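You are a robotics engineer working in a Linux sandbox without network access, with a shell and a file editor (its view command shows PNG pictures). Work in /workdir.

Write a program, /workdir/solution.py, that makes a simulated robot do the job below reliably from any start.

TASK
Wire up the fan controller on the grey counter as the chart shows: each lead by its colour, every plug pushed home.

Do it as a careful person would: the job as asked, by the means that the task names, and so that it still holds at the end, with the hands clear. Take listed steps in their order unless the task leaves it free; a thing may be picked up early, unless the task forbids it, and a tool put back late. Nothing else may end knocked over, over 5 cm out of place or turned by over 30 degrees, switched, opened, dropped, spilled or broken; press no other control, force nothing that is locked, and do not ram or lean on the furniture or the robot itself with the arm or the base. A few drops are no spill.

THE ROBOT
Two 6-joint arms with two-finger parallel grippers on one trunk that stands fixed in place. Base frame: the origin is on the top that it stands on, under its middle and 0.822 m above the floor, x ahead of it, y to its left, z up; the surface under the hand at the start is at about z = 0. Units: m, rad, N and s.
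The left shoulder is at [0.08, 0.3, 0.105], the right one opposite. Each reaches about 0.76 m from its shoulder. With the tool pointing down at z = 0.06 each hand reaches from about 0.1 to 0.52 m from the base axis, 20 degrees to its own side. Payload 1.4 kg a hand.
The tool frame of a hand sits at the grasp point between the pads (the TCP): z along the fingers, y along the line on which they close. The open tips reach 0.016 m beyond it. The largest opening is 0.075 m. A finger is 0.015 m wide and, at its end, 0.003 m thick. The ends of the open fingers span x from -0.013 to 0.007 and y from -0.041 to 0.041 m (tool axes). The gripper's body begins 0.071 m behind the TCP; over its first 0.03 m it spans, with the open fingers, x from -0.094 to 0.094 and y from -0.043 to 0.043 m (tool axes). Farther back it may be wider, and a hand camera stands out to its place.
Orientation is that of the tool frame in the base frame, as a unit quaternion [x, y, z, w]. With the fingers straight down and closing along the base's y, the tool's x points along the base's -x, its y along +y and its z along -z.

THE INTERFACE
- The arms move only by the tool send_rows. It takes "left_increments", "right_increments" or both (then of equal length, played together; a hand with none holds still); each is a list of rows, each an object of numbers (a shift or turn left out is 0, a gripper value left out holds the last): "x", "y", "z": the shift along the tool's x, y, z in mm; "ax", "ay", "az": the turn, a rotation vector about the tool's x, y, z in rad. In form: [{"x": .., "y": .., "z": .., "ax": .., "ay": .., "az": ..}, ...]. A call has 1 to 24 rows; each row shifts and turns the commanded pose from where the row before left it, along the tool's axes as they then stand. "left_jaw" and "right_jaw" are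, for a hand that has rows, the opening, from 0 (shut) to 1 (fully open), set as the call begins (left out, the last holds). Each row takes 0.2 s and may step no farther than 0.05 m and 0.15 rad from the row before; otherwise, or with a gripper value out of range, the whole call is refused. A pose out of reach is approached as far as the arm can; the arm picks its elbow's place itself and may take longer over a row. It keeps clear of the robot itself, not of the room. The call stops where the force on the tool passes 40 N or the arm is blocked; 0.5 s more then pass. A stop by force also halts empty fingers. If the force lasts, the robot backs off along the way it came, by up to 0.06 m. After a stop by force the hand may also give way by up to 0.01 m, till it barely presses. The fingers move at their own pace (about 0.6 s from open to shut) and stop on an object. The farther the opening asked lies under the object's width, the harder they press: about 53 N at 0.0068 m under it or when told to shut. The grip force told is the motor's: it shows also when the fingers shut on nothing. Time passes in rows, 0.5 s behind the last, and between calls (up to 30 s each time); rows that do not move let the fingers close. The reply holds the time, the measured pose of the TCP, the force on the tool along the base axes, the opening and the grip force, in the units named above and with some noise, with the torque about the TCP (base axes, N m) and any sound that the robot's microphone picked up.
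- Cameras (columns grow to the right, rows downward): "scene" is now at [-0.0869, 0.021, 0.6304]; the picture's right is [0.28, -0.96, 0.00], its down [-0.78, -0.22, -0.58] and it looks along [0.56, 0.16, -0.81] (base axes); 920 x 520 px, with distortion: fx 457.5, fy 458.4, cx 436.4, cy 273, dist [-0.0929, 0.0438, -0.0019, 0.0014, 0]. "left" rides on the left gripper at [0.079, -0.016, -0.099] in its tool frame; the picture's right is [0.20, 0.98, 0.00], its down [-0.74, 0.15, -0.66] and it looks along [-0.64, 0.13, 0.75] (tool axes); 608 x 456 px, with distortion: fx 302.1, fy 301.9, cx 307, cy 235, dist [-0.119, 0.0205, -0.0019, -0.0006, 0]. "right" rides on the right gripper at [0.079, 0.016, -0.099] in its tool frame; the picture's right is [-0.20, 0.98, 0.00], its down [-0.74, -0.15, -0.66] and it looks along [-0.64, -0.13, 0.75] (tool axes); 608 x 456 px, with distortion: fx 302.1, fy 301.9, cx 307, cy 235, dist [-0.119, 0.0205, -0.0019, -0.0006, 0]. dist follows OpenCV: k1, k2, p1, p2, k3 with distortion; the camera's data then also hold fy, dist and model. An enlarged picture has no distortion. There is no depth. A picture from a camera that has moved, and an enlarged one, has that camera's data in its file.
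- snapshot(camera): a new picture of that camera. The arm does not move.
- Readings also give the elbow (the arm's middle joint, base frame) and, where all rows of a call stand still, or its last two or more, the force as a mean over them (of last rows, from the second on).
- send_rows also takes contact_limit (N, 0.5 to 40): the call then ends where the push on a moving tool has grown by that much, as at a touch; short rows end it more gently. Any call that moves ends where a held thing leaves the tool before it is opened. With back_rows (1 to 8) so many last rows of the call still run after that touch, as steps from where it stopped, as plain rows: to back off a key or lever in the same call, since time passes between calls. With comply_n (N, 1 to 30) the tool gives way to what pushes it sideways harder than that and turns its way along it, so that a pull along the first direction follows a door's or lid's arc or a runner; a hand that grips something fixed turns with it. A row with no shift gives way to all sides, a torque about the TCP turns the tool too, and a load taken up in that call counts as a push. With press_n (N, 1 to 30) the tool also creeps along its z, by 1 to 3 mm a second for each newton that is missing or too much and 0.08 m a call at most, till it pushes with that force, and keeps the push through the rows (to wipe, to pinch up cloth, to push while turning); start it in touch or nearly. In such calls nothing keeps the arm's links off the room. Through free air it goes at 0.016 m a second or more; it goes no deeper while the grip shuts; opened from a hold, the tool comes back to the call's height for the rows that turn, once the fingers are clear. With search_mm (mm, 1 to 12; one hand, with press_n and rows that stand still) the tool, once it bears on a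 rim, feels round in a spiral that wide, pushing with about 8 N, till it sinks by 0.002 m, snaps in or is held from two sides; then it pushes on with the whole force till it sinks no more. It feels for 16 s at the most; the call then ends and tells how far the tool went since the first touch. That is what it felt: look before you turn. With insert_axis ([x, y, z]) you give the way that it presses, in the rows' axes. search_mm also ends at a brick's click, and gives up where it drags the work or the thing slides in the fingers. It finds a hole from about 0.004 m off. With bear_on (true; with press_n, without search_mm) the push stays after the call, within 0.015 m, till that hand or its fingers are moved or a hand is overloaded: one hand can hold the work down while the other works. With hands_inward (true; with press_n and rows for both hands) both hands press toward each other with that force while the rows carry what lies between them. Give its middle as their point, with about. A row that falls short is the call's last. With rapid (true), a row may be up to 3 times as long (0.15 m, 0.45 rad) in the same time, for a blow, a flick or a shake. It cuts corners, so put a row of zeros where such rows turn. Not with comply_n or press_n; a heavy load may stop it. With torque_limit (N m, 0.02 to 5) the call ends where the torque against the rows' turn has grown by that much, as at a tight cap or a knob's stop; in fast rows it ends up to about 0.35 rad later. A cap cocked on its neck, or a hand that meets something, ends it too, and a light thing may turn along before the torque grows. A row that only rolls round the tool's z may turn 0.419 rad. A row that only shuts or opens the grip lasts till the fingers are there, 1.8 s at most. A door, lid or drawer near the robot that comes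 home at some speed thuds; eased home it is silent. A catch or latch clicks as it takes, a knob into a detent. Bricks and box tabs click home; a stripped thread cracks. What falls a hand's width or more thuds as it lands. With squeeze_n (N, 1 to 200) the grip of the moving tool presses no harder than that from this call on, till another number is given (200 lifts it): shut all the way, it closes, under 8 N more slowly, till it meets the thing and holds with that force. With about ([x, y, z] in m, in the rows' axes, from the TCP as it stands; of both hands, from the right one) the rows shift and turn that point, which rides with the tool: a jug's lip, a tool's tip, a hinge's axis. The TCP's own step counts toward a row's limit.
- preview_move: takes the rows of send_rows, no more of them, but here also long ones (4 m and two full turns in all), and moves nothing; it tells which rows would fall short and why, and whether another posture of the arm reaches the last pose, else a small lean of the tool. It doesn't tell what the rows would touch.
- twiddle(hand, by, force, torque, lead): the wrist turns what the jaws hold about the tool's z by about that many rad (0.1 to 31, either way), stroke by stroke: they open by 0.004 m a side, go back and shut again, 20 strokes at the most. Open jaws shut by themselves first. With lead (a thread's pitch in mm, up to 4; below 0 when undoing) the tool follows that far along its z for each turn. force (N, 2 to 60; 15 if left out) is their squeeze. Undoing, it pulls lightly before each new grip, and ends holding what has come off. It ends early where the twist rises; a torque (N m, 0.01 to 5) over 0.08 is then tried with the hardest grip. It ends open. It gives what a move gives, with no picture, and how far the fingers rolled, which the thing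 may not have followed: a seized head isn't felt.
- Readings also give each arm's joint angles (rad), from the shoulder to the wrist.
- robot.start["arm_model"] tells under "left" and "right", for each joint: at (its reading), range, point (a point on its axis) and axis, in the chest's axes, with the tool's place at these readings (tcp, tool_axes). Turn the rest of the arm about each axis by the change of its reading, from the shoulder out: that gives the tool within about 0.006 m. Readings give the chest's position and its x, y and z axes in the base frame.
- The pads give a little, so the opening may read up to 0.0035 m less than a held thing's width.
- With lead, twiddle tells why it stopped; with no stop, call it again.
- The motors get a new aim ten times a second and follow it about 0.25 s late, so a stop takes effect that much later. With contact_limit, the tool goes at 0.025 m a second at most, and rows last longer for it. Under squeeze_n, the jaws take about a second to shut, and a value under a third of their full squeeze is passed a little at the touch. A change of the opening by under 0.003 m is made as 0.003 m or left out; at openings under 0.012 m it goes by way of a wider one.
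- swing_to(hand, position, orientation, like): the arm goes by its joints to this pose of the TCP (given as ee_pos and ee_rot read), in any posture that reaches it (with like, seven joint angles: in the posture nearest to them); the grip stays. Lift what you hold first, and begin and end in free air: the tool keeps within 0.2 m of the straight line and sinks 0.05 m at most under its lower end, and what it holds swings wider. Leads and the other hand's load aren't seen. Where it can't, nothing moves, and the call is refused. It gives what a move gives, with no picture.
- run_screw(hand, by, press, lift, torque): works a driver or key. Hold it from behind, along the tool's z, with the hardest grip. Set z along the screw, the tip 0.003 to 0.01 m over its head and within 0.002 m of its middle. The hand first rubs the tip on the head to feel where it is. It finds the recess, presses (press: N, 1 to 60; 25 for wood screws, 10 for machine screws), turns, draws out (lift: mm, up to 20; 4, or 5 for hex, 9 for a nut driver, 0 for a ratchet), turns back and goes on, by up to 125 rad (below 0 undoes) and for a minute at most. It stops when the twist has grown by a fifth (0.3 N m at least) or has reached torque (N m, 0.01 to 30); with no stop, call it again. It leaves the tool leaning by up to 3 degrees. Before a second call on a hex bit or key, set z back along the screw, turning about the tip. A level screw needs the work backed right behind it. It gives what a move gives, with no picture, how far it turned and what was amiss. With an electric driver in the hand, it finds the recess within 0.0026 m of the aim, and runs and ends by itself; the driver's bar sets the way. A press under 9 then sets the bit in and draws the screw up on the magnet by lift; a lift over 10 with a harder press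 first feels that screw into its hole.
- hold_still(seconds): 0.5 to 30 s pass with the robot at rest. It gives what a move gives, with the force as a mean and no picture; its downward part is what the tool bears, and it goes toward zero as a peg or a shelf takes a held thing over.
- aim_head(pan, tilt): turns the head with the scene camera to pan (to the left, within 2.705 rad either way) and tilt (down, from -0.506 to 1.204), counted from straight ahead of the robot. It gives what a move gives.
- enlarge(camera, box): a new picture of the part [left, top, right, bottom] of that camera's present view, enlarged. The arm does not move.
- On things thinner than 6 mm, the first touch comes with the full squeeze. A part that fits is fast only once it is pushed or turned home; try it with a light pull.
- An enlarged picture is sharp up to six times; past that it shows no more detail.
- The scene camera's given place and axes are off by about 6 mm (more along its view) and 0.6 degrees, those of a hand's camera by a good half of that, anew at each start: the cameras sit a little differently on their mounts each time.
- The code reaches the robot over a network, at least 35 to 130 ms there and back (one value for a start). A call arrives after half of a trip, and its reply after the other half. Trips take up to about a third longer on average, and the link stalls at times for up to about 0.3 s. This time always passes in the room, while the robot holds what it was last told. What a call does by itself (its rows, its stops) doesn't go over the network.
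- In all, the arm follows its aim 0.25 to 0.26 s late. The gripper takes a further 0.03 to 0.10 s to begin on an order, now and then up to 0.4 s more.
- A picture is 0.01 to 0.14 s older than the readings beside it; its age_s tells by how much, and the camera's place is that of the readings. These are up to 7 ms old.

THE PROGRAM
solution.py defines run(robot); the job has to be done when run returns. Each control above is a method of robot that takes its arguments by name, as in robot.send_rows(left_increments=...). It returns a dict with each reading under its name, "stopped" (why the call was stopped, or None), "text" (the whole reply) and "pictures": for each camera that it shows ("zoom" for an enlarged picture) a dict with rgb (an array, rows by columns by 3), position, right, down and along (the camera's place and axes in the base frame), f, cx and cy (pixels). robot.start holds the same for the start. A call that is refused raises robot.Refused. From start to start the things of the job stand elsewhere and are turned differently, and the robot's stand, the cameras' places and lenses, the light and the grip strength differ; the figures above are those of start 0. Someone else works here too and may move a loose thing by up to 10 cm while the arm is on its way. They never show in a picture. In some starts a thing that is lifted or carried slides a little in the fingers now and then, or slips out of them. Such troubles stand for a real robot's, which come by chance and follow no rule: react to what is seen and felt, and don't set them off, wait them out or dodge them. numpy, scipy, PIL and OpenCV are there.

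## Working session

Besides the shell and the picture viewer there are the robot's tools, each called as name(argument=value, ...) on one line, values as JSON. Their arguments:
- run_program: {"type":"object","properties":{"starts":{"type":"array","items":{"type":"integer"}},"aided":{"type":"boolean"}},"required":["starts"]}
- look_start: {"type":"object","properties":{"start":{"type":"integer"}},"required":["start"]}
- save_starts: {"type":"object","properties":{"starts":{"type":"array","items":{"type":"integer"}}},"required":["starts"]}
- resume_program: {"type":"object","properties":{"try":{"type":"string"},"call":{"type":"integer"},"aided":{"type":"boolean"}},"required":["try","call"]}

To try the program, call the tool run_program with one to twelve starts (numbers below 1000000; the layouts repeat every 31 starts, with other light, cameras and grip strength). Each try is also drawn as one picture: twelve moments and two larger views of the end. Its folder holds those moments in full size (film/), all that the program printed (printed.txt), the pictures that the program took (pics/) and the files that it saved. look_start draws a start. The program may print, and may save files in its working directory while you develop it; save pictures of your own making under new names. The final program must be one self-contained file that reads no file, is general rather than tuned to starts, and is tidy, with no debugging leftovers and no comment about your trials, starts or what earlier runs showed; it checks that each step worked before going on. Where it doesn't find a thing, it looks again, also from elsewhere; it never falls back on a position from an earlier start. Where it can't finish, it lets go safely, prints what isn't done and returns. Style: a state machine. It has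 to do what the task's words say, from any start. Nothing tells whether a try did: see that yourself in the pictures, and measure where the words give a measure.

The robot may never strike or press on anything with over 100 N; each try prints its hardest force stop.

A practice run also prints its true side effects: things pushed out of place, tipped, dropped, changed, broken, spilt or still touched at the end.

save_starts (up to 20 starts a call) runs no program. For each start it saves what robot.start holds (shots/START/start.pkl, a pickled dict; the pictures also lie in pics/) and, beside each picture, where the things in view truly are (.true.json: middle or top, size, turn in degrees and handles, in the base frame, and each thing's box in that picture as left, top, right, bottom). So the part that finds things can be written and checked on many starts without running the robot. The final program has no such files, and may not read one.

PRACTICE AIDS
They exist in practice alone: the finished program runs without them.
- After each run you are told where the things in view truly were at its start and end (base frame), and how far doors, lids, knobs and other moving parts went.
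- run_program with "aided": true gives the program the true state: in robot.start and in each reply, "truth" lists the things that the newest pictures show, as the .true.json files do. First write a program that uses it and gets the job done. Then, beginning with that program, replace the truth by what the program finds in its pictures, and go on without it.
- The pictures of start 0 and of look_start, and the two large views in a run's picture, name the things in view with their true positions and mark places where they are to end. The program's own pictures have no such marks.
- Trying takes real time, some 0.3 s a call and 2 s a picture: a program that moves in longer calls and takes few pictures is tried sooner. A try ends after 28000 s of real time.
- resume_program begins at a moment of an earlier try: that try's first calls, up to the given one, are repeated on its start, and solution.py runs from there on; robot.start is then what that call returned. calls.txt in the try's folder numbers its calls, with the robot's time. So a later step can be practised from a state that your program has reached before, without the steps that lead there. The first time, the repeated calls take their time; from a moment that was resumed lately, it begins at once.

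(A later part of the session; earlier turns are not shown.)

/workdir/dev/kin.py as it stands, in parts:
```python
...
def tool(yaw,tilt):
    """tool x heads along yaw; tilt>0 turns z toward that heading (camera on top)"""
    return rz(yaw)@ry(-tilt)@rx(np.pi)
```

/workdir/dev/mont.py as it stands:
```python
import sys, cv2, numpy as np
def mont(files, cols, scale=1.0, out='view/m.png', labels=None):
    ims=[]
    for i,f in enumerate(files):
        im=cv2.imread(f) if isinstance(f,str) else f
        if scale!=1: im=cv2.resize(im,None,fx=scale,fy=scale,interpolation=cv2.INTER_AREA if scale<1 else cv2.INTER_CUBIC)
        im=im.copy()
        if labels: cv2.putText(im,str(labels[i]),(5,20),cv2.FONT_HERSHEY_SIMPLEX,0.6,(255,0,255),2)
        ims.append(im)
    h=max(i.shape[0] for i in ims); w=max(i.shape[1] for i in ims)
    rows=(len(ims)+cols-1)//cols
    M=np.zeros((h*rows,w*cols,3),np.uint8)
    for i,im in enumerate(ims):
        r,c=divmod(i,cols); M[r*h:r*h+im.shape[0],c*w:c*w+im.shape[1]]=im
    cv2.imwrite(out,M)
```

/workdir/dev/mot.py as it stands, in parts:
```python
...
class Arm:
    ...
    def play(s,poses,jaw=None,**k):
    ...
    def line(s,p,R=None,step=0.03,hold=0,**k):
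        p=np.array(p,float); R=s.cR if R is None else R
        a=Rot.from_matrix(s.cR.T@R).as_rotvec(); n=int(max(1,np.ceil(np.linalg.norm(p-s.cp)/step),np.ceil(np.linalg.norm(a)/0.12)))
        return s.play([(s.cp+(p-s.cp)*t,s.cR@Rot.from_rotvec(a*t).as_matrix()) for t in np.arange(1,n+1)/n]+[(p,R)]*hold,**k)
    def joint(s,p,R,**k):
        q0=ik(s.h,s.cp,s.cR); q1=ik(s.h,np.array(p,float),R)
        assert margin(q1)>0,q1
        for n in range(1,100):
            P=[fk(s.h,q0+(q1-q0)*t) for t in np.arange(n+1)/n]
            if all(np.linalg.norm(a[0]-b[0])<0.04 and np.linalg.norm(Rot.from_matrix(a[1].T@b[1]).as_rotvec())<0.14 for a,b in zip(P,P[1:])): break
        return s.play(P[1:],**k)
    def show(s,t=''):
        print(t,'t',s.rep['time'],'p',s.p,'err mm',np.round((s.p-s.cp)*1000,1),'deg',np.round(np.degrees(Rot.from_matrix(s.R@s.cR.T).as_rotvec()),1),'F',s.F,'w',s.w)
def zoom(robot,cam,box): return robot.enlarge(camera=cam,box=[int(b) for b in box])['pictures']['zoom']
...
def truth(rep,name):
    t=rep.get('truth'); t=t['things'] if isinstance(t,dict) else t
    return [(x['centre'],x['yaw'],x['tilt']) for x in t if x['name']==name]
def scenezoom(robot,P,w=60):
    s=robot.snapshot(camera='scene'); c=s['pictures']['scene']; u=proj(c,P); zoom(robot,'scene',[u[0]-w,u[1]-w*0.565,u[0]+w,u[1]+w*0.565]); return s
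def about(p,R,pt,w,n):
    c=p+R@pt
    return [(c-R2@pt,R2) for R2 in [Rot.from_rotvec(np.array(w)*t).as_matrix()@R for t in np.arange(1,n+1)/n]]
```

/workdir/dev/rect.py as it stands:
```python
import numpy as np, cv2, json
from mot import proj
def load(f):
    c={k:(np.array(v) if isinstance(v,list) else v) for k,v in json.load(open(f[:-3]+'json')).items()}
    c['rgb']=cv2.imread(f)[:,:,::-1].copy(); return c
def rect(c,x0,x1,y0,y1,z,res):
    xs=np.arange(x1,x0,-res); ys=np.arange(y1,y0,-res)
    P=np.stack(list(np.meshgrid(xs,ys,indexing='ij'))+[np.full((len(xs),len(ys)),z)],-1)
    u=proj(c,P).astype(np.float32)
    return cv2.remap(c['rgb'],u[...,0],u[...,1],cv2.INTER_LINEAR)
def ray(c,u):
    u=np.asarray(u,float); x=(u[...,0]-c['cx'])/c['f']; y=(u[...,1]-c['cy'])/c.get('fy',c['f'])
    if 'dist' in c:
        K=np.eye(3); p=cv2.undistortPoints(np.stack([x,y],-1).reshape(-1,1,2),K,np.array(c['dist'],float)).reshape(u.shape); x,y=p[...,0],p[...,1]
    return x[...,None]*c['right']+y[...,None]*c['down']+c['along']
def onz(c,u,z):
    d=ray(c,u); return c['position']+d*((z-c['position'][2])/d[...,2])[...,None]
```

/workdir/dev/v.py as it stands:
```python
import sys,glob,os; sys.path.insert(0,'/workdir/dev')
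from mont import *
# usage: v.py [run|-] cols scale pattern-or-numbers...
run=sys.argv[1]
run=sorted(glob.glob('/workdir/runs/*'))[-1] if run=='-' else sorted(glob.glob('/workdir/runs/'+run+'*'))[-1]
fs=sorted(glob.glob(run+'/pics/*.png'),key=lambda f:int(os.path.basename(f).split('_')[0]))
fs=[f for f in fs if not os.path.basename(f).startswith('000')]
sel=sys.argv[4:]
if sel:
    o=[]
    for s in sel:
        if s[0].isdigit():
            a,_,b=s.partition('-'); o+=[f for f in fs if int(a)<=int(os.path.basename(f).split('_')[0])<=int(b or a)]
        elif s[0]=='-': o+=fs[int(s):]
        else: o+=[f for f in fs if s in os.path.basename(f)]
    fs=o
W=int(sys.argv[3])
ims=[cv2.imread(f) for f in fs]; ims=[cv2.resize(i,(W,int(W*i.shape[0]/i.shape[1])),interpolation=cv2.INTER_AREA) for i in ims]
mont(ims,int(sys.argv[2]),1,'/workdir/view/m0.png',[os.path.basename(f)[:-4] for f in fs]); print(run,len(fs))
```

View /workdir/view/m0.png

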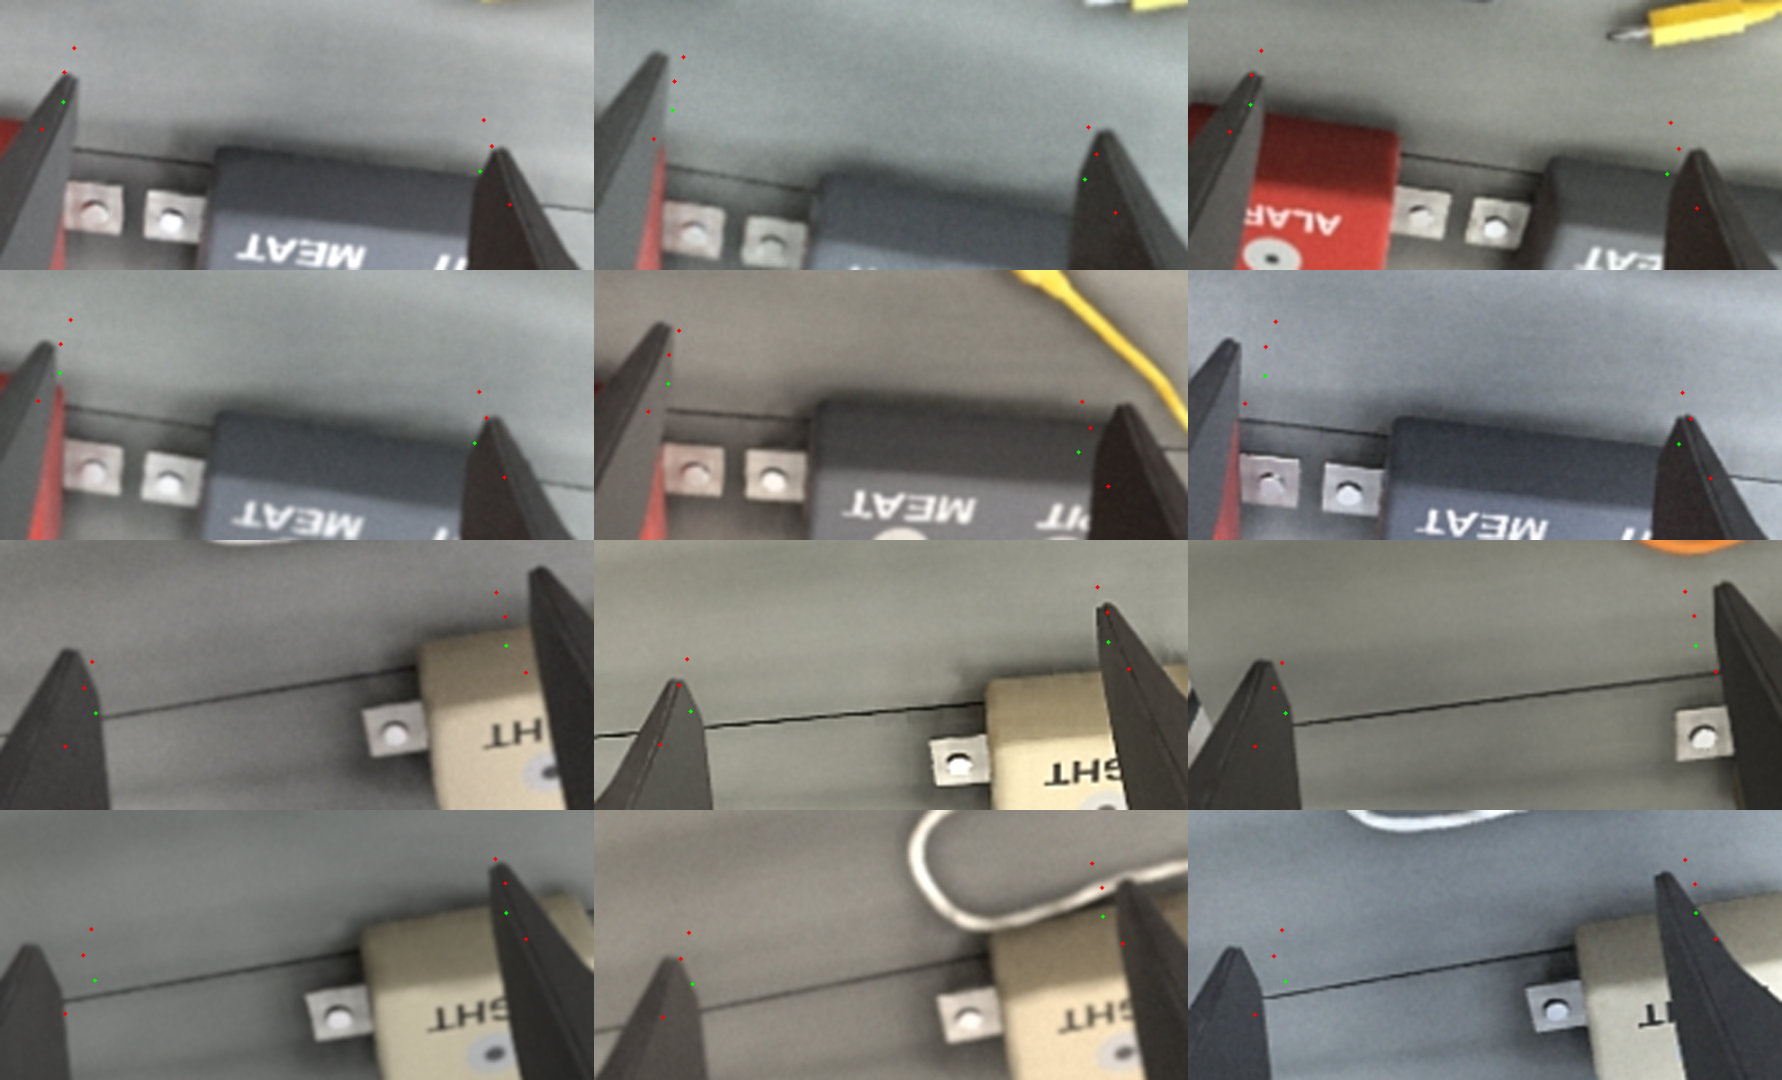

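```bash
cd /workdir
cat > solution.py <<'EOF'
import sys; sys.path.insert(0,'/workdir/dev')
from mot import *
def run(robot):
    L=Arm(robot,'left'); R=Arm(robot,'right')
    P=np.array([0.408,0.373,0.006]); T=tool(np.radians(-72),np.radians(35))
    d=np.array([np.cos(np.radians(-72)),np.sin(np.radians(-72)),0])
    P=P-0.019*d
    L.joint(P+[0,0,0.09],T,jaw=0.4)
    L.line(P+[0,0,0.03])
    L.line(P+[0,0,0.0],step=0.003,contact_limit=3); L.show()
    L.line(L.cp+[0,0,0.0005],jaw=0,hold=4); L.show()
    zoom(robot,'left',[247,150,367,240])
    L.line(L.cp+[0,0,0.1]); L.show()
    L.joint([0.335,0.241,0.12],tool(np.radians(180),np.radians(-55))); L.show()
    L.line([0.335,0.241,0.09],hold=2); L.show()
    print(truth(scenezoom(robot,[0.34,0.24,0.05],40),'yellow plug'))
    robot.snapshot(camera='left')
    zoom(robot,'left',[227,110,387,230])
    R.joint([0.33,0.05,0.2],tool(np.radians(-90),np.radians(-40))); R.show()
    robot.snapshot(camera='right')
EOF
```

```text
(no output)
```

run_program(starts=[0], aided=true)

```text
start 0: the program ran to its end; ended at 19 s after 14 calls; force stops 0; side effects: yellow lead b is still touched; picture: runs/008_start0/film.png
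truly, at the start (base frame, m): yellow lead middle [0.345, 0.491, 0.002]; yellow plug middle [0.366, 0.359, 0.006], turned -162.0 degrees; yellow plug middle [0.408, 0.373, 0.006], turned 18.0 degrees; green lead middle [0.235, -0.189, 0.002]; green plug middle [0.204, -0.059, 0.006], turned -176.0 degrees; green plug middle [0.248, -0.056, 0.006], turned 4.0 degrees; white lead middle [0.417, -0.247, 0.002]; white plug middle [0.403, -0.115, 0.006], turned 176.0 degrees; white plug middle [0.447, -0.118, 0.006], turned -4.0 degrees; blue lead middle [0.207, 0.465, 0.002]; blue plug middle [0.186, 0.335, 0.006], turned -180.0 degrees; blue plug middle [0.23, 0.336, 0.006], turned -180.0 degrees; red lead middle [0.262, 0.169, 0.002]; red plug middle [0.234, 0.041, 0.006], turned 178.0 degrees; red plug middle [0.278, 0.039, 0.006], turned 143.0 degrees; orange lead middle [0.355, -0.226, 0.002]
truly, at the end (base frame, m): yellow lead middle [0.437, 0.257, 0.062]; yellow plug middle [0.325, 0.337, 0.006], turned 67.0 degrees; yellow plug middle [0.346, 0.243, 0.07], turned 163.0 degrees; green lead middle [0.235, -0.189, 0.002]; green plug middle [0.204, -0.059, 0.006], turned -176.0 degrees; green plug middle [0.248, -0.056, 0.006], turned 4.0 degrees; white lead middle [0.417, -0.247, 0.002]; white plug middle [0.403, -0.115, 0.006], turned 176.0 degrees; white plug middle [0.447, -0.118, 0.006], turned -4.0 degrees; blue lead middle [0.207, 0.465, 0.002]; blue plug middle [0.186, 0.335, 0.006], turned -180.0 degrees; blue plug middle [0.23, 0.336, 0.006], turned -180.0 degrees; red lead middle [0.262, 0.169, 0.002]; red plug middle [0.234, 0.041, 0.006], turned 178.0 degrees; red plug middle [0.278, 0.039, 0.006], turned 143.0 degrees; orange lead middle [0.355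, -0.226, 0.002]
   ! ["stopped in row 7 (left hand): the force on the tool changed by as much as was asked; the commanded pose now lies on the row's line, as far along as the tool got"]
 t 6.5 p [0.4014 0.3908 0.0231] err mm [0. 0. 0.] deg [0. 0. 0.] F [-1.  -1.1  0.5] w 0.0304
 t 8.2 p [0.4013 0.3903 0.0232] err mm [-0.1 -0.5 -0.4] deg [-0.3 -0.2  0.4] F [-0.5  0.8  0.3] w 0.0104
 t 9.7 p [0.4051 0.3915 0.119 ] err mm [ 3.7  0.7 -4.6] deg [ 0.3 -1.   0.4] F [ 1.  -0.2 -0.7] w 0.0102
 t 14.2 p [0.334  0.2385 0.1162] err mm [-1.  -2.5 -3.8] deg [-0.6  1.3  0.3] F [ 1.1 -0.6 -0.3] w 0.0101
 t 15.9 p [0.334  0.2398 0.0878] err mm [-1.  -1.2 -2.2] deg [-0.3  0.7  0.3] F [-0.8  0.3 -0.5] w 0.0102
[([0.325, 0.337, 0.006], 67.0, 90), ([0.345, 0.243, 0.071], 163.0, 3)]
 t 19.4 p [0.3288 0.0473 0.1956] err mm [-1.2 -2.7 -4.4] deg [-0.9  0.8 -0.6] F [ 0.3  1.  -1. ] w 0.075
```

```bash
cd /workdir; python3 dev/v.py - 3 608; tail -3 runs/008*/calls.txt
```

```text
/workdir/runs/008_start0 6
12 16.1 s enlarge
13 19.4 s send_rows
14 19.5 s snapshot
```

View /workdir/view/m0.png

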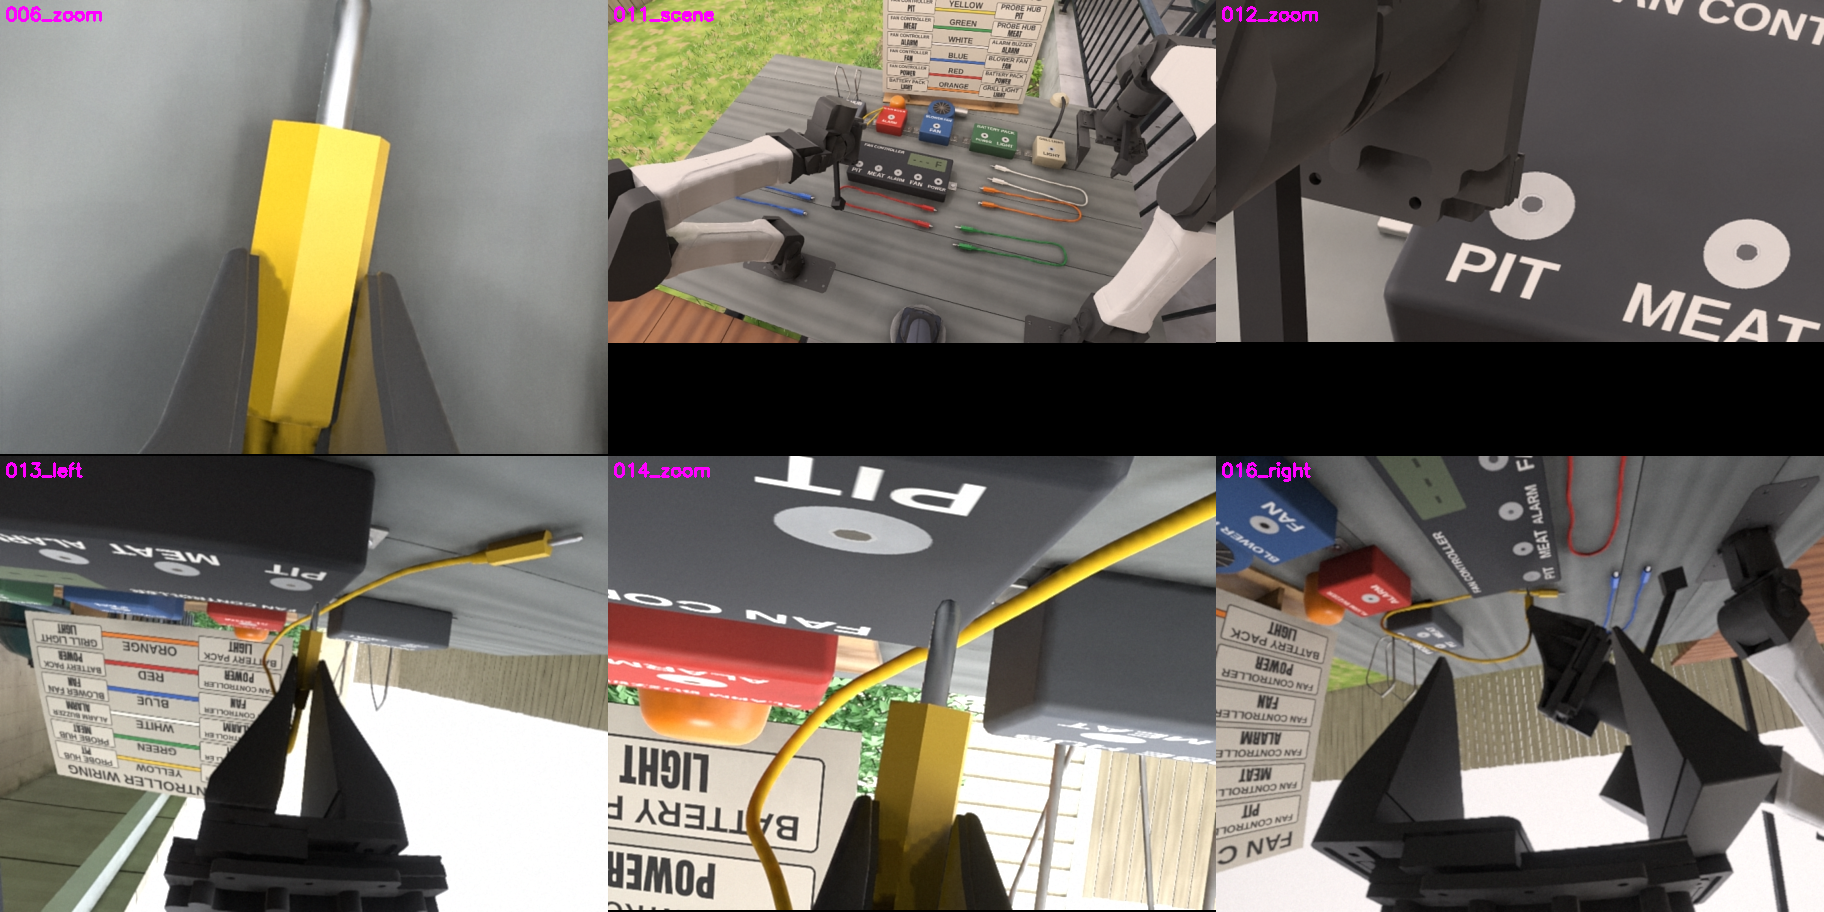

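```bash
cd /workdir; python3 - <<'EOF'
import sys; sys.path.insert(0,'dev')
from rect import *; from mot import *
c=load('runs/008_start0/pics/014_zoom.png')
S=c['position']+ray(c,[245,76])*0.0195*c['f']/159.4; T=c['position']+ray(c,[341,143])*0.147; B=c['position']+ray(c,[323,252])*0.144
print(S,T,B,S-T)
EOF
cat > solution.py <<'EOF'
import sys; sys.path.insert(0,'/workdir/dev')
from mot import *
def run(robot):
    L=Arm(robot,'left'); L.cp=np.array([0.335,0.241,0.09]); L.cR=tool(np.radians(180),np.radians(-55))
    L.line(L.cp+[-0.0085,-0.0105,-0.002],hold=2); L.show()
    zoom(robot,'left',[227,110,387,230])
    for i in range(14):
        L.line(L.cp-[0,0,0.002]); L.show()
        if i in (3,6,13): print(truth(robot.enlarge(camera='left',box=[227,110,387,230]),'yellow plug'))
        if L.F[2]>22: break
    print(truth(robot.snapshot(camera='right'),'yellow plug'))
EOF
```

```text
[0.349  0.2281 0.0458] [0.3578 0.2423 0.0495] [0.3536 0.2419 0.0644] [-0.0088 -0.0141 -0.0037]
```

resume_program(try="008_start0", call=14, aided=true)

```text
start 0: the program ran to its end; ended at 32 s after 20 calls; force stops 0; side effects: yellow lead b is still touched; picture: runs/009_start0/film.png
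truly, at the start (base frame, m): yellow lead middle [0.345, 0.491, 0.002]; yellow plug middle [0.366, 0.359, 0.006], turned -162.0 degrees; yellow plug middle [0.408, 0.373, 0.006], turned 18.0 degrees; green lead middle [0.235, -0.189, 0.002]; green plug middle [0.204, -0.059, 0.006], turned -176.0 degrees; green plug middle [0.248, -0.056, 0.006], turned 4.0 degrees; white lead middle [0.417, -0.247, 0.002]; white plug middle [0.403, -0.115, 0.006], turned 176.0 degrees; white plug middle [0.447, -0.118, 0.006], turned -4.0 degrees; blue lead middle [0.207, 0.465, 0.002]; blue plug middle [0.186, 0.335, 0.006], turned -180.0 degrees; blue plug middle [0.23, 0.336, 0.006], turned -180.0 degrees; red lead middle [0.262, 0.169, 0.002]; red plug middle [0.234, 0.041, 0.006], turned 178.0 degrees; red plug middle [0.278, 0.039, 0.006], turned 143.0 degrees; orange lead middle [0.355, -0.226, 0.002]
truly, at the end (base frame, m): yellow lead middle [0.444, 0.258, 0.054]; yellow plug middle [0.325, 0.337, 0.006], turned 67.0 degrees; yellow plug middle [0.353, 0.234, 0.066], turned 160.0 degrees; green lead middle [0.235, -0.189, 0.002]; green plug middle [0.204, -0.059, 0.006], turned -176.0 degrees; green plug middle [0.248, -0.056, 0.006], turned 4.0 degrees; white lead middle [0.417, -0.247, 0.002]; white plug middle [0.403, -0.115, 0.006], turned 176.0 degrees; white plug middle [0.447, -0.118, 0.006], turned -4.0 degrees; blue lead middle [0.207, 0.465, 0.002]; blue plug middle [0.186, 0.335, 0.006], turned -180.0 degrees; blue plug middle [0.23, 0.336, 0.006], turned -180.0 degrees; red lead middle [0.262, 0.169, 0.002]; red plug middle [0.234, 0.041, 0.006], turned 178.0 degrees; red plug middle [0.278, 0.039, 0.006], turned 143.0 degrees; orange lead middle [0.355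, -0.226, 0.002]
 t 20.6 p [0.3295 0.2286 0.0884] err mm [ 3.  -1.9  0.4] deg [-0.1 -0.  -0.3] F [ 0.3  0.8 -0.4] w 0.0102
 t 21.5 p [0.3284 0.2286 0.0859] err mm [ 1.9 -1.9 -0.1] deg [ 0.1  0.2 -0.4] F [ 1.2  0.7 -0.2] w 0.0102
 t 22.2 p [0.327  0.2294 0.0824] err mm [ 0.5 -1.1 -1.6] deg [ 0.3  0.6 -0.3] F [-1.4  0.5  1.6] w 0.0102
 t 23.0 p [0.3279 0.2292 0.082 ] err mm [ 1.4 -1.3  0. ] deg [ 0.3  0.2 -0.1] F [-1.2  0.7  2.7] w 0.0102
 t 23.8 p [0.3287 0.23   0.0816] err mm [ 2.2 -0.5  1.6] deg [ 0.2 -0.1  0.1] F [-1.6  0.5  4.2] w 0.0102
[([0.325, 0.337, 0.006], 67.0, 90), ([0.341, 0.233, 0.066], 163.0, 3)]
 t 24.6 p [0.3298 0.2292 0.0813] err mm [ 3.3 -1.3  3.3] deg [ 0.2 -0.5  0.2] F [-2.2  0.8  5.5] w 0.0102
 t 25.3 p [0.3316 0.2299 0.081 ] err mm [ 5.1 -0.6  5. ] deg [ 0.  -1.1  0.4] F [-4.7  1.   6.8] w 0.0102
 t 26.1 p [0.3326 0.2294 0.0808] err mm [ 6.1 -1.1  6.8] deg [-0.  -1.7  0.5] F [-3.5  0.9  7.6] w 0.0102
[([0.325, 0.337, 0.006], 67.0, 90), ([0.345, 0.234, 0.066], 163.0, 3)]
 t 26.9 p [0.3337 0.229  0.0797] err mm [ 7.2 -1.5  7.7] deg [-0.1 -2.   0.6] F [-4.4  0.1  9.4] w 0.0102
 t 27.7 p [0.3349 0.2296 0.0791] err mm [ 8.4 -0.9  9.1] deg [-0.1 -2.2  0.9] F [-4.8  0.4 10.4] w 0.0101
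 t 28.6 p [0.3357 0.2301 0.0782] err mm [ 9.2 -0.4 10.2] deg [-0.  -2.6  1. ] F [-5.7  0.2 10.3] w 0.0101
 t 29.4 p [0.3366 0.2301 0.0773] err mm [10.1 -0.4 11.3] deg [-0.1 -2.9  1.1] F [-5.8  0.2 10.3] w 0.0101
 t 30.2 p [0.3372 0.2299 0.0769] err mm [10.7 -0.6 12.9] deg [-0.2 -3.3  1.3] F [-6.   1.4 11.5] w 0.0101
 t 30.9 p [0.3396 0.2302 0.0765] err mm [13.1 -0.3 14.5] deg [-0.2 -3.8  1.6] F [-6.4  1.5 11.9] w 0.0101
 t 31.7 p [0.3403 0.2299 0.0763] err mm [13.8 -0.6 16.3] deg [-0.3 -4.3  1.6] F [-6.1  1.6 12.4] w 0.0101
[([0.325, 0.337, 0.006], 67.0, 90), ([0.352, 0.234, 0.066], 160.0, 6)]
[([0.325, 0.337, 0.006], 67.0, 90), ([0.353, 0.234, 0.066], 160.0, 7)]
```

```bash
cd /workdir; python3 dev/v.py - 3 500 -5; head -5 runs/009*/printed.txt
```

```text
/workdir/runs/009_start0 5
 t 20.6 p [0.3295 0.2286 0.0884] err mm [ 3.  -1.9  0.4] deg [-0.1 -0.  -0.3] F [ 0.3  0.8 -0.4] w 0.0102
 t 21.5 p [0.3284 0.2286 0.0859] err mm [ 1.9 -1.9 -0.1] deg [ 0.1  0.2 -0.4] F [ 1.2  0.7 -0.2] w 0.0102
 t 22.2 p [0.327  0.2294 0.0824] err mm [ 0.5 -1.1 -1.6] deg [ 0.3  0.6 -0.3] F [-1.4  0.5  1.6] w 0.0102
 t 23.0 p [0.3279 0.2292 0.082 ] err mm [ 1.4 -1.3  0. ] deg [ 0.3  0.2 -0.1] F [-1.2  0.7  2.7] w 0.0102
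 t 23.8 p [0.3287 0.23   0.0816] err mm [ 2.2 -0.5  1.6] deg [ 0.2 -0.1  0.1] F [-1.6  0.5  4.2] w 0.0102
```

View /workdir/view/m0.png

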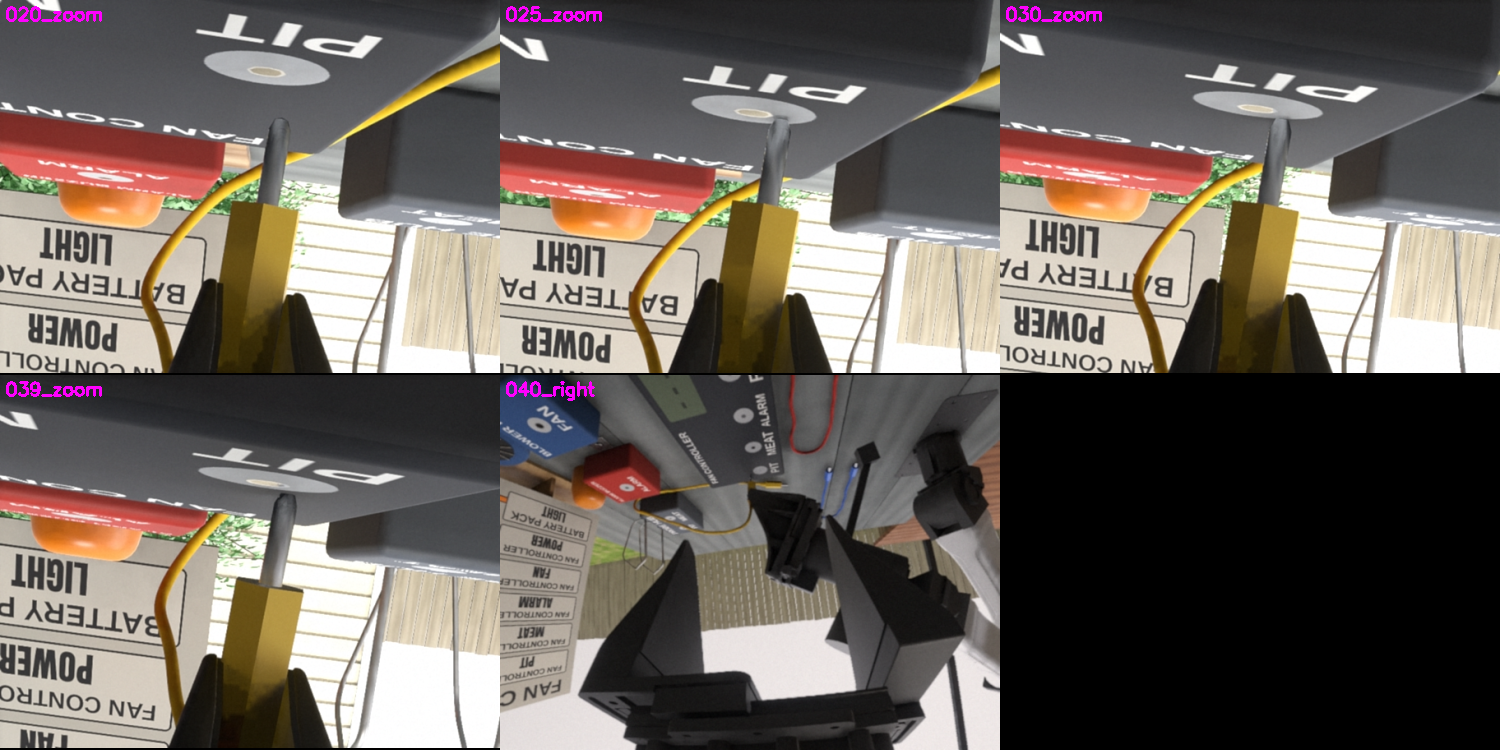

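```bash
cd /workdir
cat > solution.py <<'EOF'
import sys; sys.path.insert(0,'/workdir/dev')
from mot import *
def run(robot):
    L=Arm(robot,'left'); R=Arm(robot,'right')
    P=np.array([0.408,0.373,0.006]); T=tool(np.radians(-72),np.radians(35))
    d=np.array([np.cos(np.radians(-72)),np.sin(np.radians(-72)),0])
    P=P-0.019*d
    L.joint(P+[0,0,0.09],T,jaw=0.4)
    L.line(P+[0,0,0.03])
    L.line(P+[0,0,0.0],step=0.003,contact_limit=3); L.show()
    L.line(L.cp+[0,0,0.0005],jaw=0,hold=4); L.show()
    L.line(L.cp+[0,0,0.08])
    R.joint([0.27,0.17,0.17],tool(np.radians(-110),np.radians(-45)))
    L.joint([0.42,0.34,0.08],tool(np.radians(180),np.radians(-53))); L.show()
    L.line(L.cp-[0,0,0.06],step=0.003,contact_limit=3); L.show()
    print(truth(robot.snapshot(camera='right'),'yellow plug'))
    L.line(L.cp-[0,0,0.003],squeeze_n=12,jaw=0,hold=3); L.show(); print(L.rep['left_grip_force'])
    for i in range(7):
        L.play(about(L.cp,L.cR,np.array([-0.003,0,0.006]),[0,np.radians(5),0],1)); L.show()
        if i%2==0: print(truth(robot.snapshot(camera='right'),'yellow plug'))
    L.line(L.cp,squeeze_n=200,jaw=0,hold=3); L.show(); print(L.rep['left_grip_force'])
    L.line(L.cp+[0,0,0.07]); L.show()
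    print(truth(robot.enlarge(camera='left',box=[227,110,387,230]),'yellow plug'))
EOF
```

```text
(no output)
```

run_program(starts=[0], aided=true)

```text
start 0: the program ran to its end; ended at 30 s after 24 calls; force stops 0; side effects: yellow lead b is still touched; picture: runs/010_start0/film.png
truly, at the start (base frame, m): yellow lead middle [0.345, 0.491, 0.002]; yellow plug middle [0.366, 0.359, 0.006], turned -162.0 degrees; yellow plug middle [0.408, 0.373, 0.006], turned 18.0 degrees; green lead middle [0.235, -0.189, 0.002]; green plug middle [0.204, -0.059, 0.006], turned -176.0 degrees; green plug middle [0.248, -0.056, 0.006], turned 4.0 degrees; white lead middle [0.417, -0.247, 0.002]; white plug middle [0.403, -0.115, 0.006], turned 176.0 degrees; white plug middle [0.447, -0.118, 0.006], turned -4.0 degrees; blue lead middle [0.207, 0.465, 0.002]; blue plug middle [0.186, 0.335, 0.006], turned -180.0 degrees; blue plug middle [0.23, 0.336, 0.006], turned -180.0 degrees; red lead middle [0.262, 0.169, 0.002]; red plug middle [0.234, 0.041, 0.006], turned 178.0 degrees; red plug middle [0.278, 0.039, 0.006], turned 143.0 degrees; orange lead middle [0.355, -0.226, 0.002]
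truly, at the end (base frame, m): yellow lead middle [0.497, 0.388, 0.044]; yellow plug middle [0.355, 0.351, 0.006], turned 116.0 degrees; yellow plug middle [0.423, 0.337, 0.093], turned 177.0 degrees; green lead middle [0.235, -0.189, 0.002]; green plug middle [0.204, -0.059, 0.006], turned -176.0 degrees; green plug middle [0.248, -0.056, 0.006], turned 4.0 degrees; white lead middle [0.417, -0.247, 0.002]; white plug middle [0.403, -0.115, 0.006], turned 176.0 degrees; white plug middle [0.447, -0.118, 0.006], turned -4.0 degrees; blue lead middle [0.207, 0.465, 0.002]; blue plug middle [0.186, 0.335, 0.006], turned -180.0 degrees; blue plug middle [0.23, 0.336, 0.006], turned -180.0 degrees; red lead middle [0.262, 0.169, 0.002]; red plug middle [0.234, 0.041, 0.006], turned 178.0 degrees; red plug middle [0.278, 0.039, 0.006], turned 143.0 degrees; orange lead middle [0.355, -0.226, 0.002]
   ! ["stopped in row 7 (left hand): the force on the tool changed by as much as was asked; the commanded pose now lies on the row's line, as far along as the tool got"]
 t 6.4 p [0.4009 0.3911 0.023 ] err mm [0. 0. 0.] deg [0. 0. 0.] F [-0.9 -1.1  0.5] w 0.0304
 t 8.1 p [0.4009 0.3909 0.0232] err mm [ 0.  -0.2 -0.3] deg [-0.2  0.   0.2] F [0.  1.3 1.7] w 0.0107
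 t 17.2 p [0.4171 0.3357 0.0752] err mm [-2.9 -4.3 -4.8] deg [-1.5  1.8  0.4] F [ 0.4  0.6 -1.1] w 0.0106
   ! ["stopped in row 14 (left hand): the force on the tool changed by as much as was asked; the commanded pose now lies on the row's line, as far along as the tool got"]
 t 20.5 p [0.4207 0.338  0.0447] err mm [0. 0. 0.] deg [0. 0. 0.] F [-0.4  0.8 -0.8] w 0.0106
[([0.352, 0.354, 0.006], 119.0, 90), ([0.43, 0.338, 0.026], 178.0, 6)]
 t 21.9 p [0.4202 0.3376 0.044 ] err mm [-0.5 -0.4  2.3] deg [0. 0. 0.] F [-0.4  0.8  3.2] w 0.011
13.7
 t 22.7 p [0.4231 0.3371 0.0464] err mm [ 2.3 -0.9  4.1] deg [-0.3 -1.5 -0.2] F [-1.1  0.2 -1. ] w 0.011
[([0.352, 0.354, 0.006], 118.0, 90), ([0.43, 0.338, 0.026], 178.0, 9)]
 t 23.5 p [0.4242 0.337  0.0463] err mm [ 3.2 -1.   3.5] deg [-0.5 -1.3  0. ] F [-1.5 -0.3  0.1] w 0.011
 t 24.3 p [0.4241 0.3365 0.0465] err mm [ 2.8 -1.5  3.1] deg [-0.5 -1.3  0.1] F [-1.6  0.1 -0.7] w 0.011
[([0.353, 0.351, 0.006], 118.0, 90), ([0.428, 0.337, 0.026], 178.0, 19)]
 t 25.1 p [0.4241 0.3366 0.0456] err mm [ 2.6 -1.4  1.7] deg [-0.5 -1.3  0.3] F [-1.7 -0.4 -1. ] w 0.011
 t 25.9 p [0.424  0.3364 0.0457] err mm [ 2.1 -1.6  1.3] deg [-0.4 -1.1  0.4] F [-1.1 -0.3 -0.2] w 0.011
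[([0.354, 0.35, 0.006], 117.0, 90), ([0.425, 0.337, 0.025], 178.0, 30)]
 t 26.7 p [0.425  0.3363 0.046 ] err mm [ 2.8 -1.7  1.2] deg [-0.4 -1.2  0.1] F [-1.2  0.2 -0.6] w 0.011
 t 27.4 p [0.4258 0.3365 0.0455] err mm [ 3.2 -1.5  0.3] deg [-0.4 -1.1  0.1] F [-0.8 -0.3  0. ] w 0.011
[([0.355, 0.35, 0.006], 116.0, 90), ([0.424, 0.337, 0.026], 177.0, 40)]
 t 28.9 p [0.4215 0.3363 0.0449] err mm [-1.1 -1.7 -0.3] deg [-0.5  0.1  0.1] F [2.  0.  0.3] w 0.0106
53.0
 t 30.0 p [0.4266 0.3369 0.1126] err mm [ 4.  -1.1 -2.6] deg [-0.4 -0.6  0.2] F [-0.1  0.4 -1.2] w 0.0106
[([0.355, 0.351, 0.006], 116.0, 90), ([0.424, 0.337, 0.093], 177.0, 40)]
```

```bash
cd /workdir; python3 dev/v.py - 3 500 -6; head -7 runs/010*/printed.txt | cut -c1-130
```

```text
/workdir/runs/010_start0 6
   ! ["stopped in row 7 (left hand): the force on the tool changed by as much as was asked; the commanded pose now lies on the row
 t 6.4 p [0.4009 0.3911 0.023 ] err mm [0. 0. 0.] deg [0. 0. 0.] F [-0.9 -1.1  0.5] w 0.0304
 t 8.1 p [0.4009 0.3909 0.0232] err mm [ 0.  -0.2 -0.3] deg [-0.2  0.   0.2] F [0.  1.3 1.7] w 0.0107
 t 17.2 p [0.4171 0.3357 0.0752] err mm [-2.9 -4.3 -4.8] deg [-1.5  1.8  0.4] F [ 0.4  0.6 -1.1] w 0.0106
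   ! ["stopped in row 14 (left hand): the force on the tool changed by as much as was asked; the commanded pose now lies on the ro
 t 20.5 p [0.4207 0.338  0.0447] err mm [0. 0. 0.] deg [0. 0. 0.] F [-0.4  0.8 -0.8] w 0.0106
[([0.352, 0.354, 0.006], 119.0, 90), ([0.43, 0.338, 0.026], 178.0, 6)]
```

View /workdir/view/m0.png

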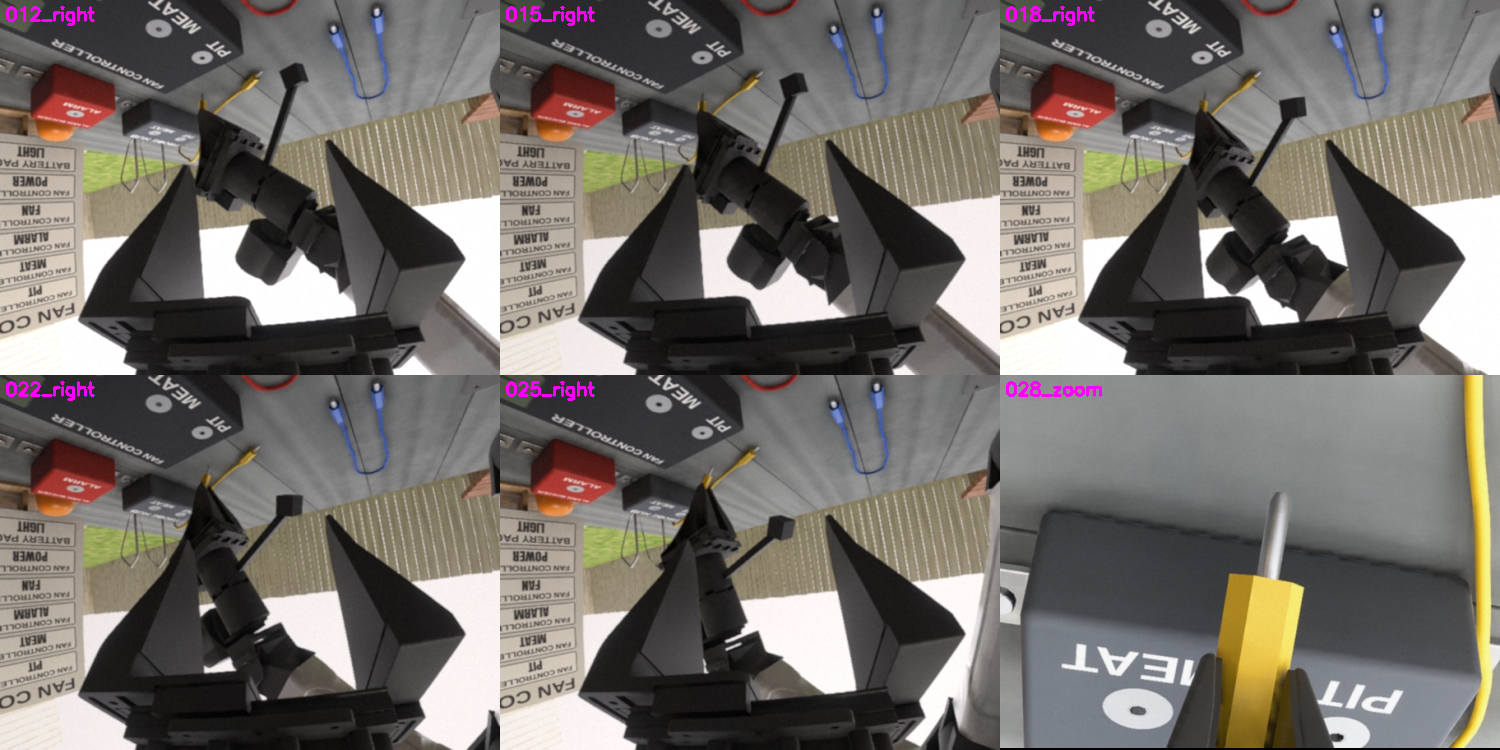

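```bash
cd /workdir; sed -n 7,12p runs/010*/calls.txt; cat > solution.py <<'EOF'
import sys; sys.path.insert(0,'/workdir/dev')
from mot import *
def run(robot):
    L=Arm(robot,'left')
    L.line(L.cp-[0,0,0.006],squeeze_n=6,jaw=0,hold=3); L.show(); print(L.rep['left_grip_force'])
    for i in range(5):
        ax=[float(v) for v in L.R.T@[0,0,-1]]
        L.play(about(L.cp,L.cR,np.array([-0.003,0,0.006]),[0,np.radians(8),0],4),press_n=6,insert_axis=ax); L.show()
        print(truth(robot.snapshot(camera='right'),'yellow plug')[-1])
    L.line(L.cp,squeeze_n=200,jaw=0,hold=3); L.show(); print(L.rep['left_grip_force'])
    L.line(L.cp+[0,0,0.07]); L.show()
    print(truth(robot.enlarge(camera='left',box=[227,110,387,230]),'yellow plug'))
EOF
```

```text
7 17.2 s send_rows
8 20.5 s send_rows
9 20.6 s snapshot
10 21.9 s send_rows
11 22.7 s send_rows
12 22.8 s snapshot
```

resume_program(try="010_start0", call=9, aided=true)

```text
start 0: the program ran to its end; ended at 32 s after 14 calls; force stops 0; side effects: yellow lead b is still touched; picture: runs/011_start0/film.png
truly, at the start (base frame, m): yellow lead middle [0.345, 0.491, 0.002]; yellow plug middle [0.366, 0.359, 0.006], turned -162.0 degrees; yellow plug middle [0.408, 0.373, 0.006], turned 18.0 degrees; green lead middle [0.235, -0.189, 0.002]; green plug middle [0.204, -0.059, 0.006], turned -176.0 degrees; green plug middle [0.248, -0.056, 0.006], turned 4.0 degrees; white lead middle [0.417, -0.247, 0.002]; white plug middle [0.403, -0.115, 0.006], turned 176.0 degrees; white plug middle [0.447, -0.118, 0.006], turned -4.0 degrees; blue lead middle [0.207, 0.465, 0.002]; blue plug middle [0.186, 0.335, 0.006], turned -180.0 degrees; blue plug middle [0.23, 0.336, 0.006], turned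 -180.0 degrees; red lead middle [0.262, 0.169, 0.002]; red plug middle [0.234, 0.041, 0.006], turned 178.0 degrees; red plug middle [0.278, 0.039, 0.006], turned 143.0 degrees; orange lead middle [0.355, -0.226, 0.002]
truly, at the end (base frame, m): yellow lead middle [0.504, 0.395, 0.031]; yellow plug middle [0.363, 0.353, 0.006], turned 114.0 degrees; yellow plug middle [0.416, 0.337, 0.075], turned 163.0 degrees; green lead middle [0.235, -0.189, 0.002]; green plug middle [0.204, -0.059, 0.006], turned -176.0 degrees; green plug middle [0.248, -0.056, 0.006], turned 4.0 degrees; white lead middle [0.417, -0.247, 0.002]; white plug middle [0.403, -0.115, 0.006], turned 176.0 degrees; white plug middle [0.447, -0.118, 0.006], turned -4.0 degrees; blue lead middle [0.207, 0.465, 0.002]; blue plug middle [0.186, 0.335, 0.006], turned -180.0 degrees; blue plug middle [0.23, 0.336, 0.006], turned -180.0 degrees; red lead middle [0.262, 0.169, 0.002]; red plug middle [0.234, 0.041, 0.006], turned 178.0 degrees; red plug middle [0.278, 0.039, 0.006], turned 143.0 degrees; orange lead middle [0.355, -0.226, 0.002]
 t 21.9 p [0.4223 0.3384 0.0431] err mm [1.5 0.5 4.4] deg [ 0.1 -0.6  0.1] F [-1.4  1.   3. ] w 0.0113
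8.8
 t 23.3 p [0.429  0.3383 0.0427] err mm [8.  0.4 3.1] deg [-0.3 -2.8 -0. ] F [-0.2  0.4  3.2] w 0.0113
([0.436, 0.339, 0.025], 178.0, 18)
 t 24.7 p [0.4349 0.3385 0.0404] err mm [13.5  0.6 -0.1] deg [-0.1 -4.4 -0.1] F [0.2 0.5 3.9] w 0.0113
([0.44, 0.339, 0.023], 177.0, 27)
 t 26.1 p [0.4398 0.3386 0.0379] err mm [17.9  0.7 -3.4] deg [ 0.1 -5.5 -0.1] F [ 0.2 -0.4  6. ] w 0.0113
([0.443, 0.338, 0.021], 177.0, 36)
 t 27.6 p [0.4417 0.3385 0.0335] err mm [19.2  0.6 -8.5] deg [-0.1 -5.4 -0.1] F [ 2.  -1.   5.3] w 0.0114
([0.442, 0.339, 0.018], 176.0, 48)
 t 29.0 p [0.4264 0.3368 0.0234] err mm [  3.2  -1.1 -19.2] deg [-0.3 -1.9 -0. ] F [-0.7 -0.5  1.8] w 0.0114
([0.42, 0.337, 0.01], 164.0, 70)
 t 30.4 p [0.4198 0.337  0.0226] err mm [ -3.4  -0.9 -20. ] deg [-0.4 -0.3 -0.1] F [-0.6  0.1  0.6] w 0.0106
53.0
 t 31.6 p [0.4232 0.3375 0.0891] err mm [  0.   -0.4 -23.5] deg [-0.3 -0.5  0.1] F [ 0.5 -0.8 -1.1] w 0.0106
[([0.363, 0.353, 0.006], 114.0, 90), ([0.416, 0.337, 0.075], 163.0, 72)]
```

```bash
cd /workdir; cat > solution.py <<'EOF'
import sys; sys.path.insert(0,'/workdir/dev')
from mot import *
def run(robot):
    L=Arm(robot,'left')
    L.line(L.cp,squeeze_n=6,jaw=0,hold=3); L.show(); print(L.rep['left_grip_force'])
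    for d in [[-0.004,0,-0.006],[-0.005,0,-0.002],[-0.005,0,0],[-0.005,0,0],[-0.005,0,0],[-0.005,0,0],[-0.005,0,0]]:
        L.line(L.cp+d,step=0.004); L.show()
        print(truth(robot.snapshot(camera='right'),'yellow plug')[-1])
    L.line(L.cp,squeeze_n=200,jaw=0,hold=3); L.show(); print(L.rep['left_grip_force'])
    L.line(L.cp+[0,0,0.07]); L.show()
    L.joint([0.335,0.23,0.1],tool(np.pi,-np.radians(25))); L.show()
    print(truth(robot.enlarge(camera='left',box=[227,130,387,250]),'yellow plug'))
    robot.snapshot(camera='left');robot.snapshot(camera='scene')
EOF
```

```text
(no output)
```

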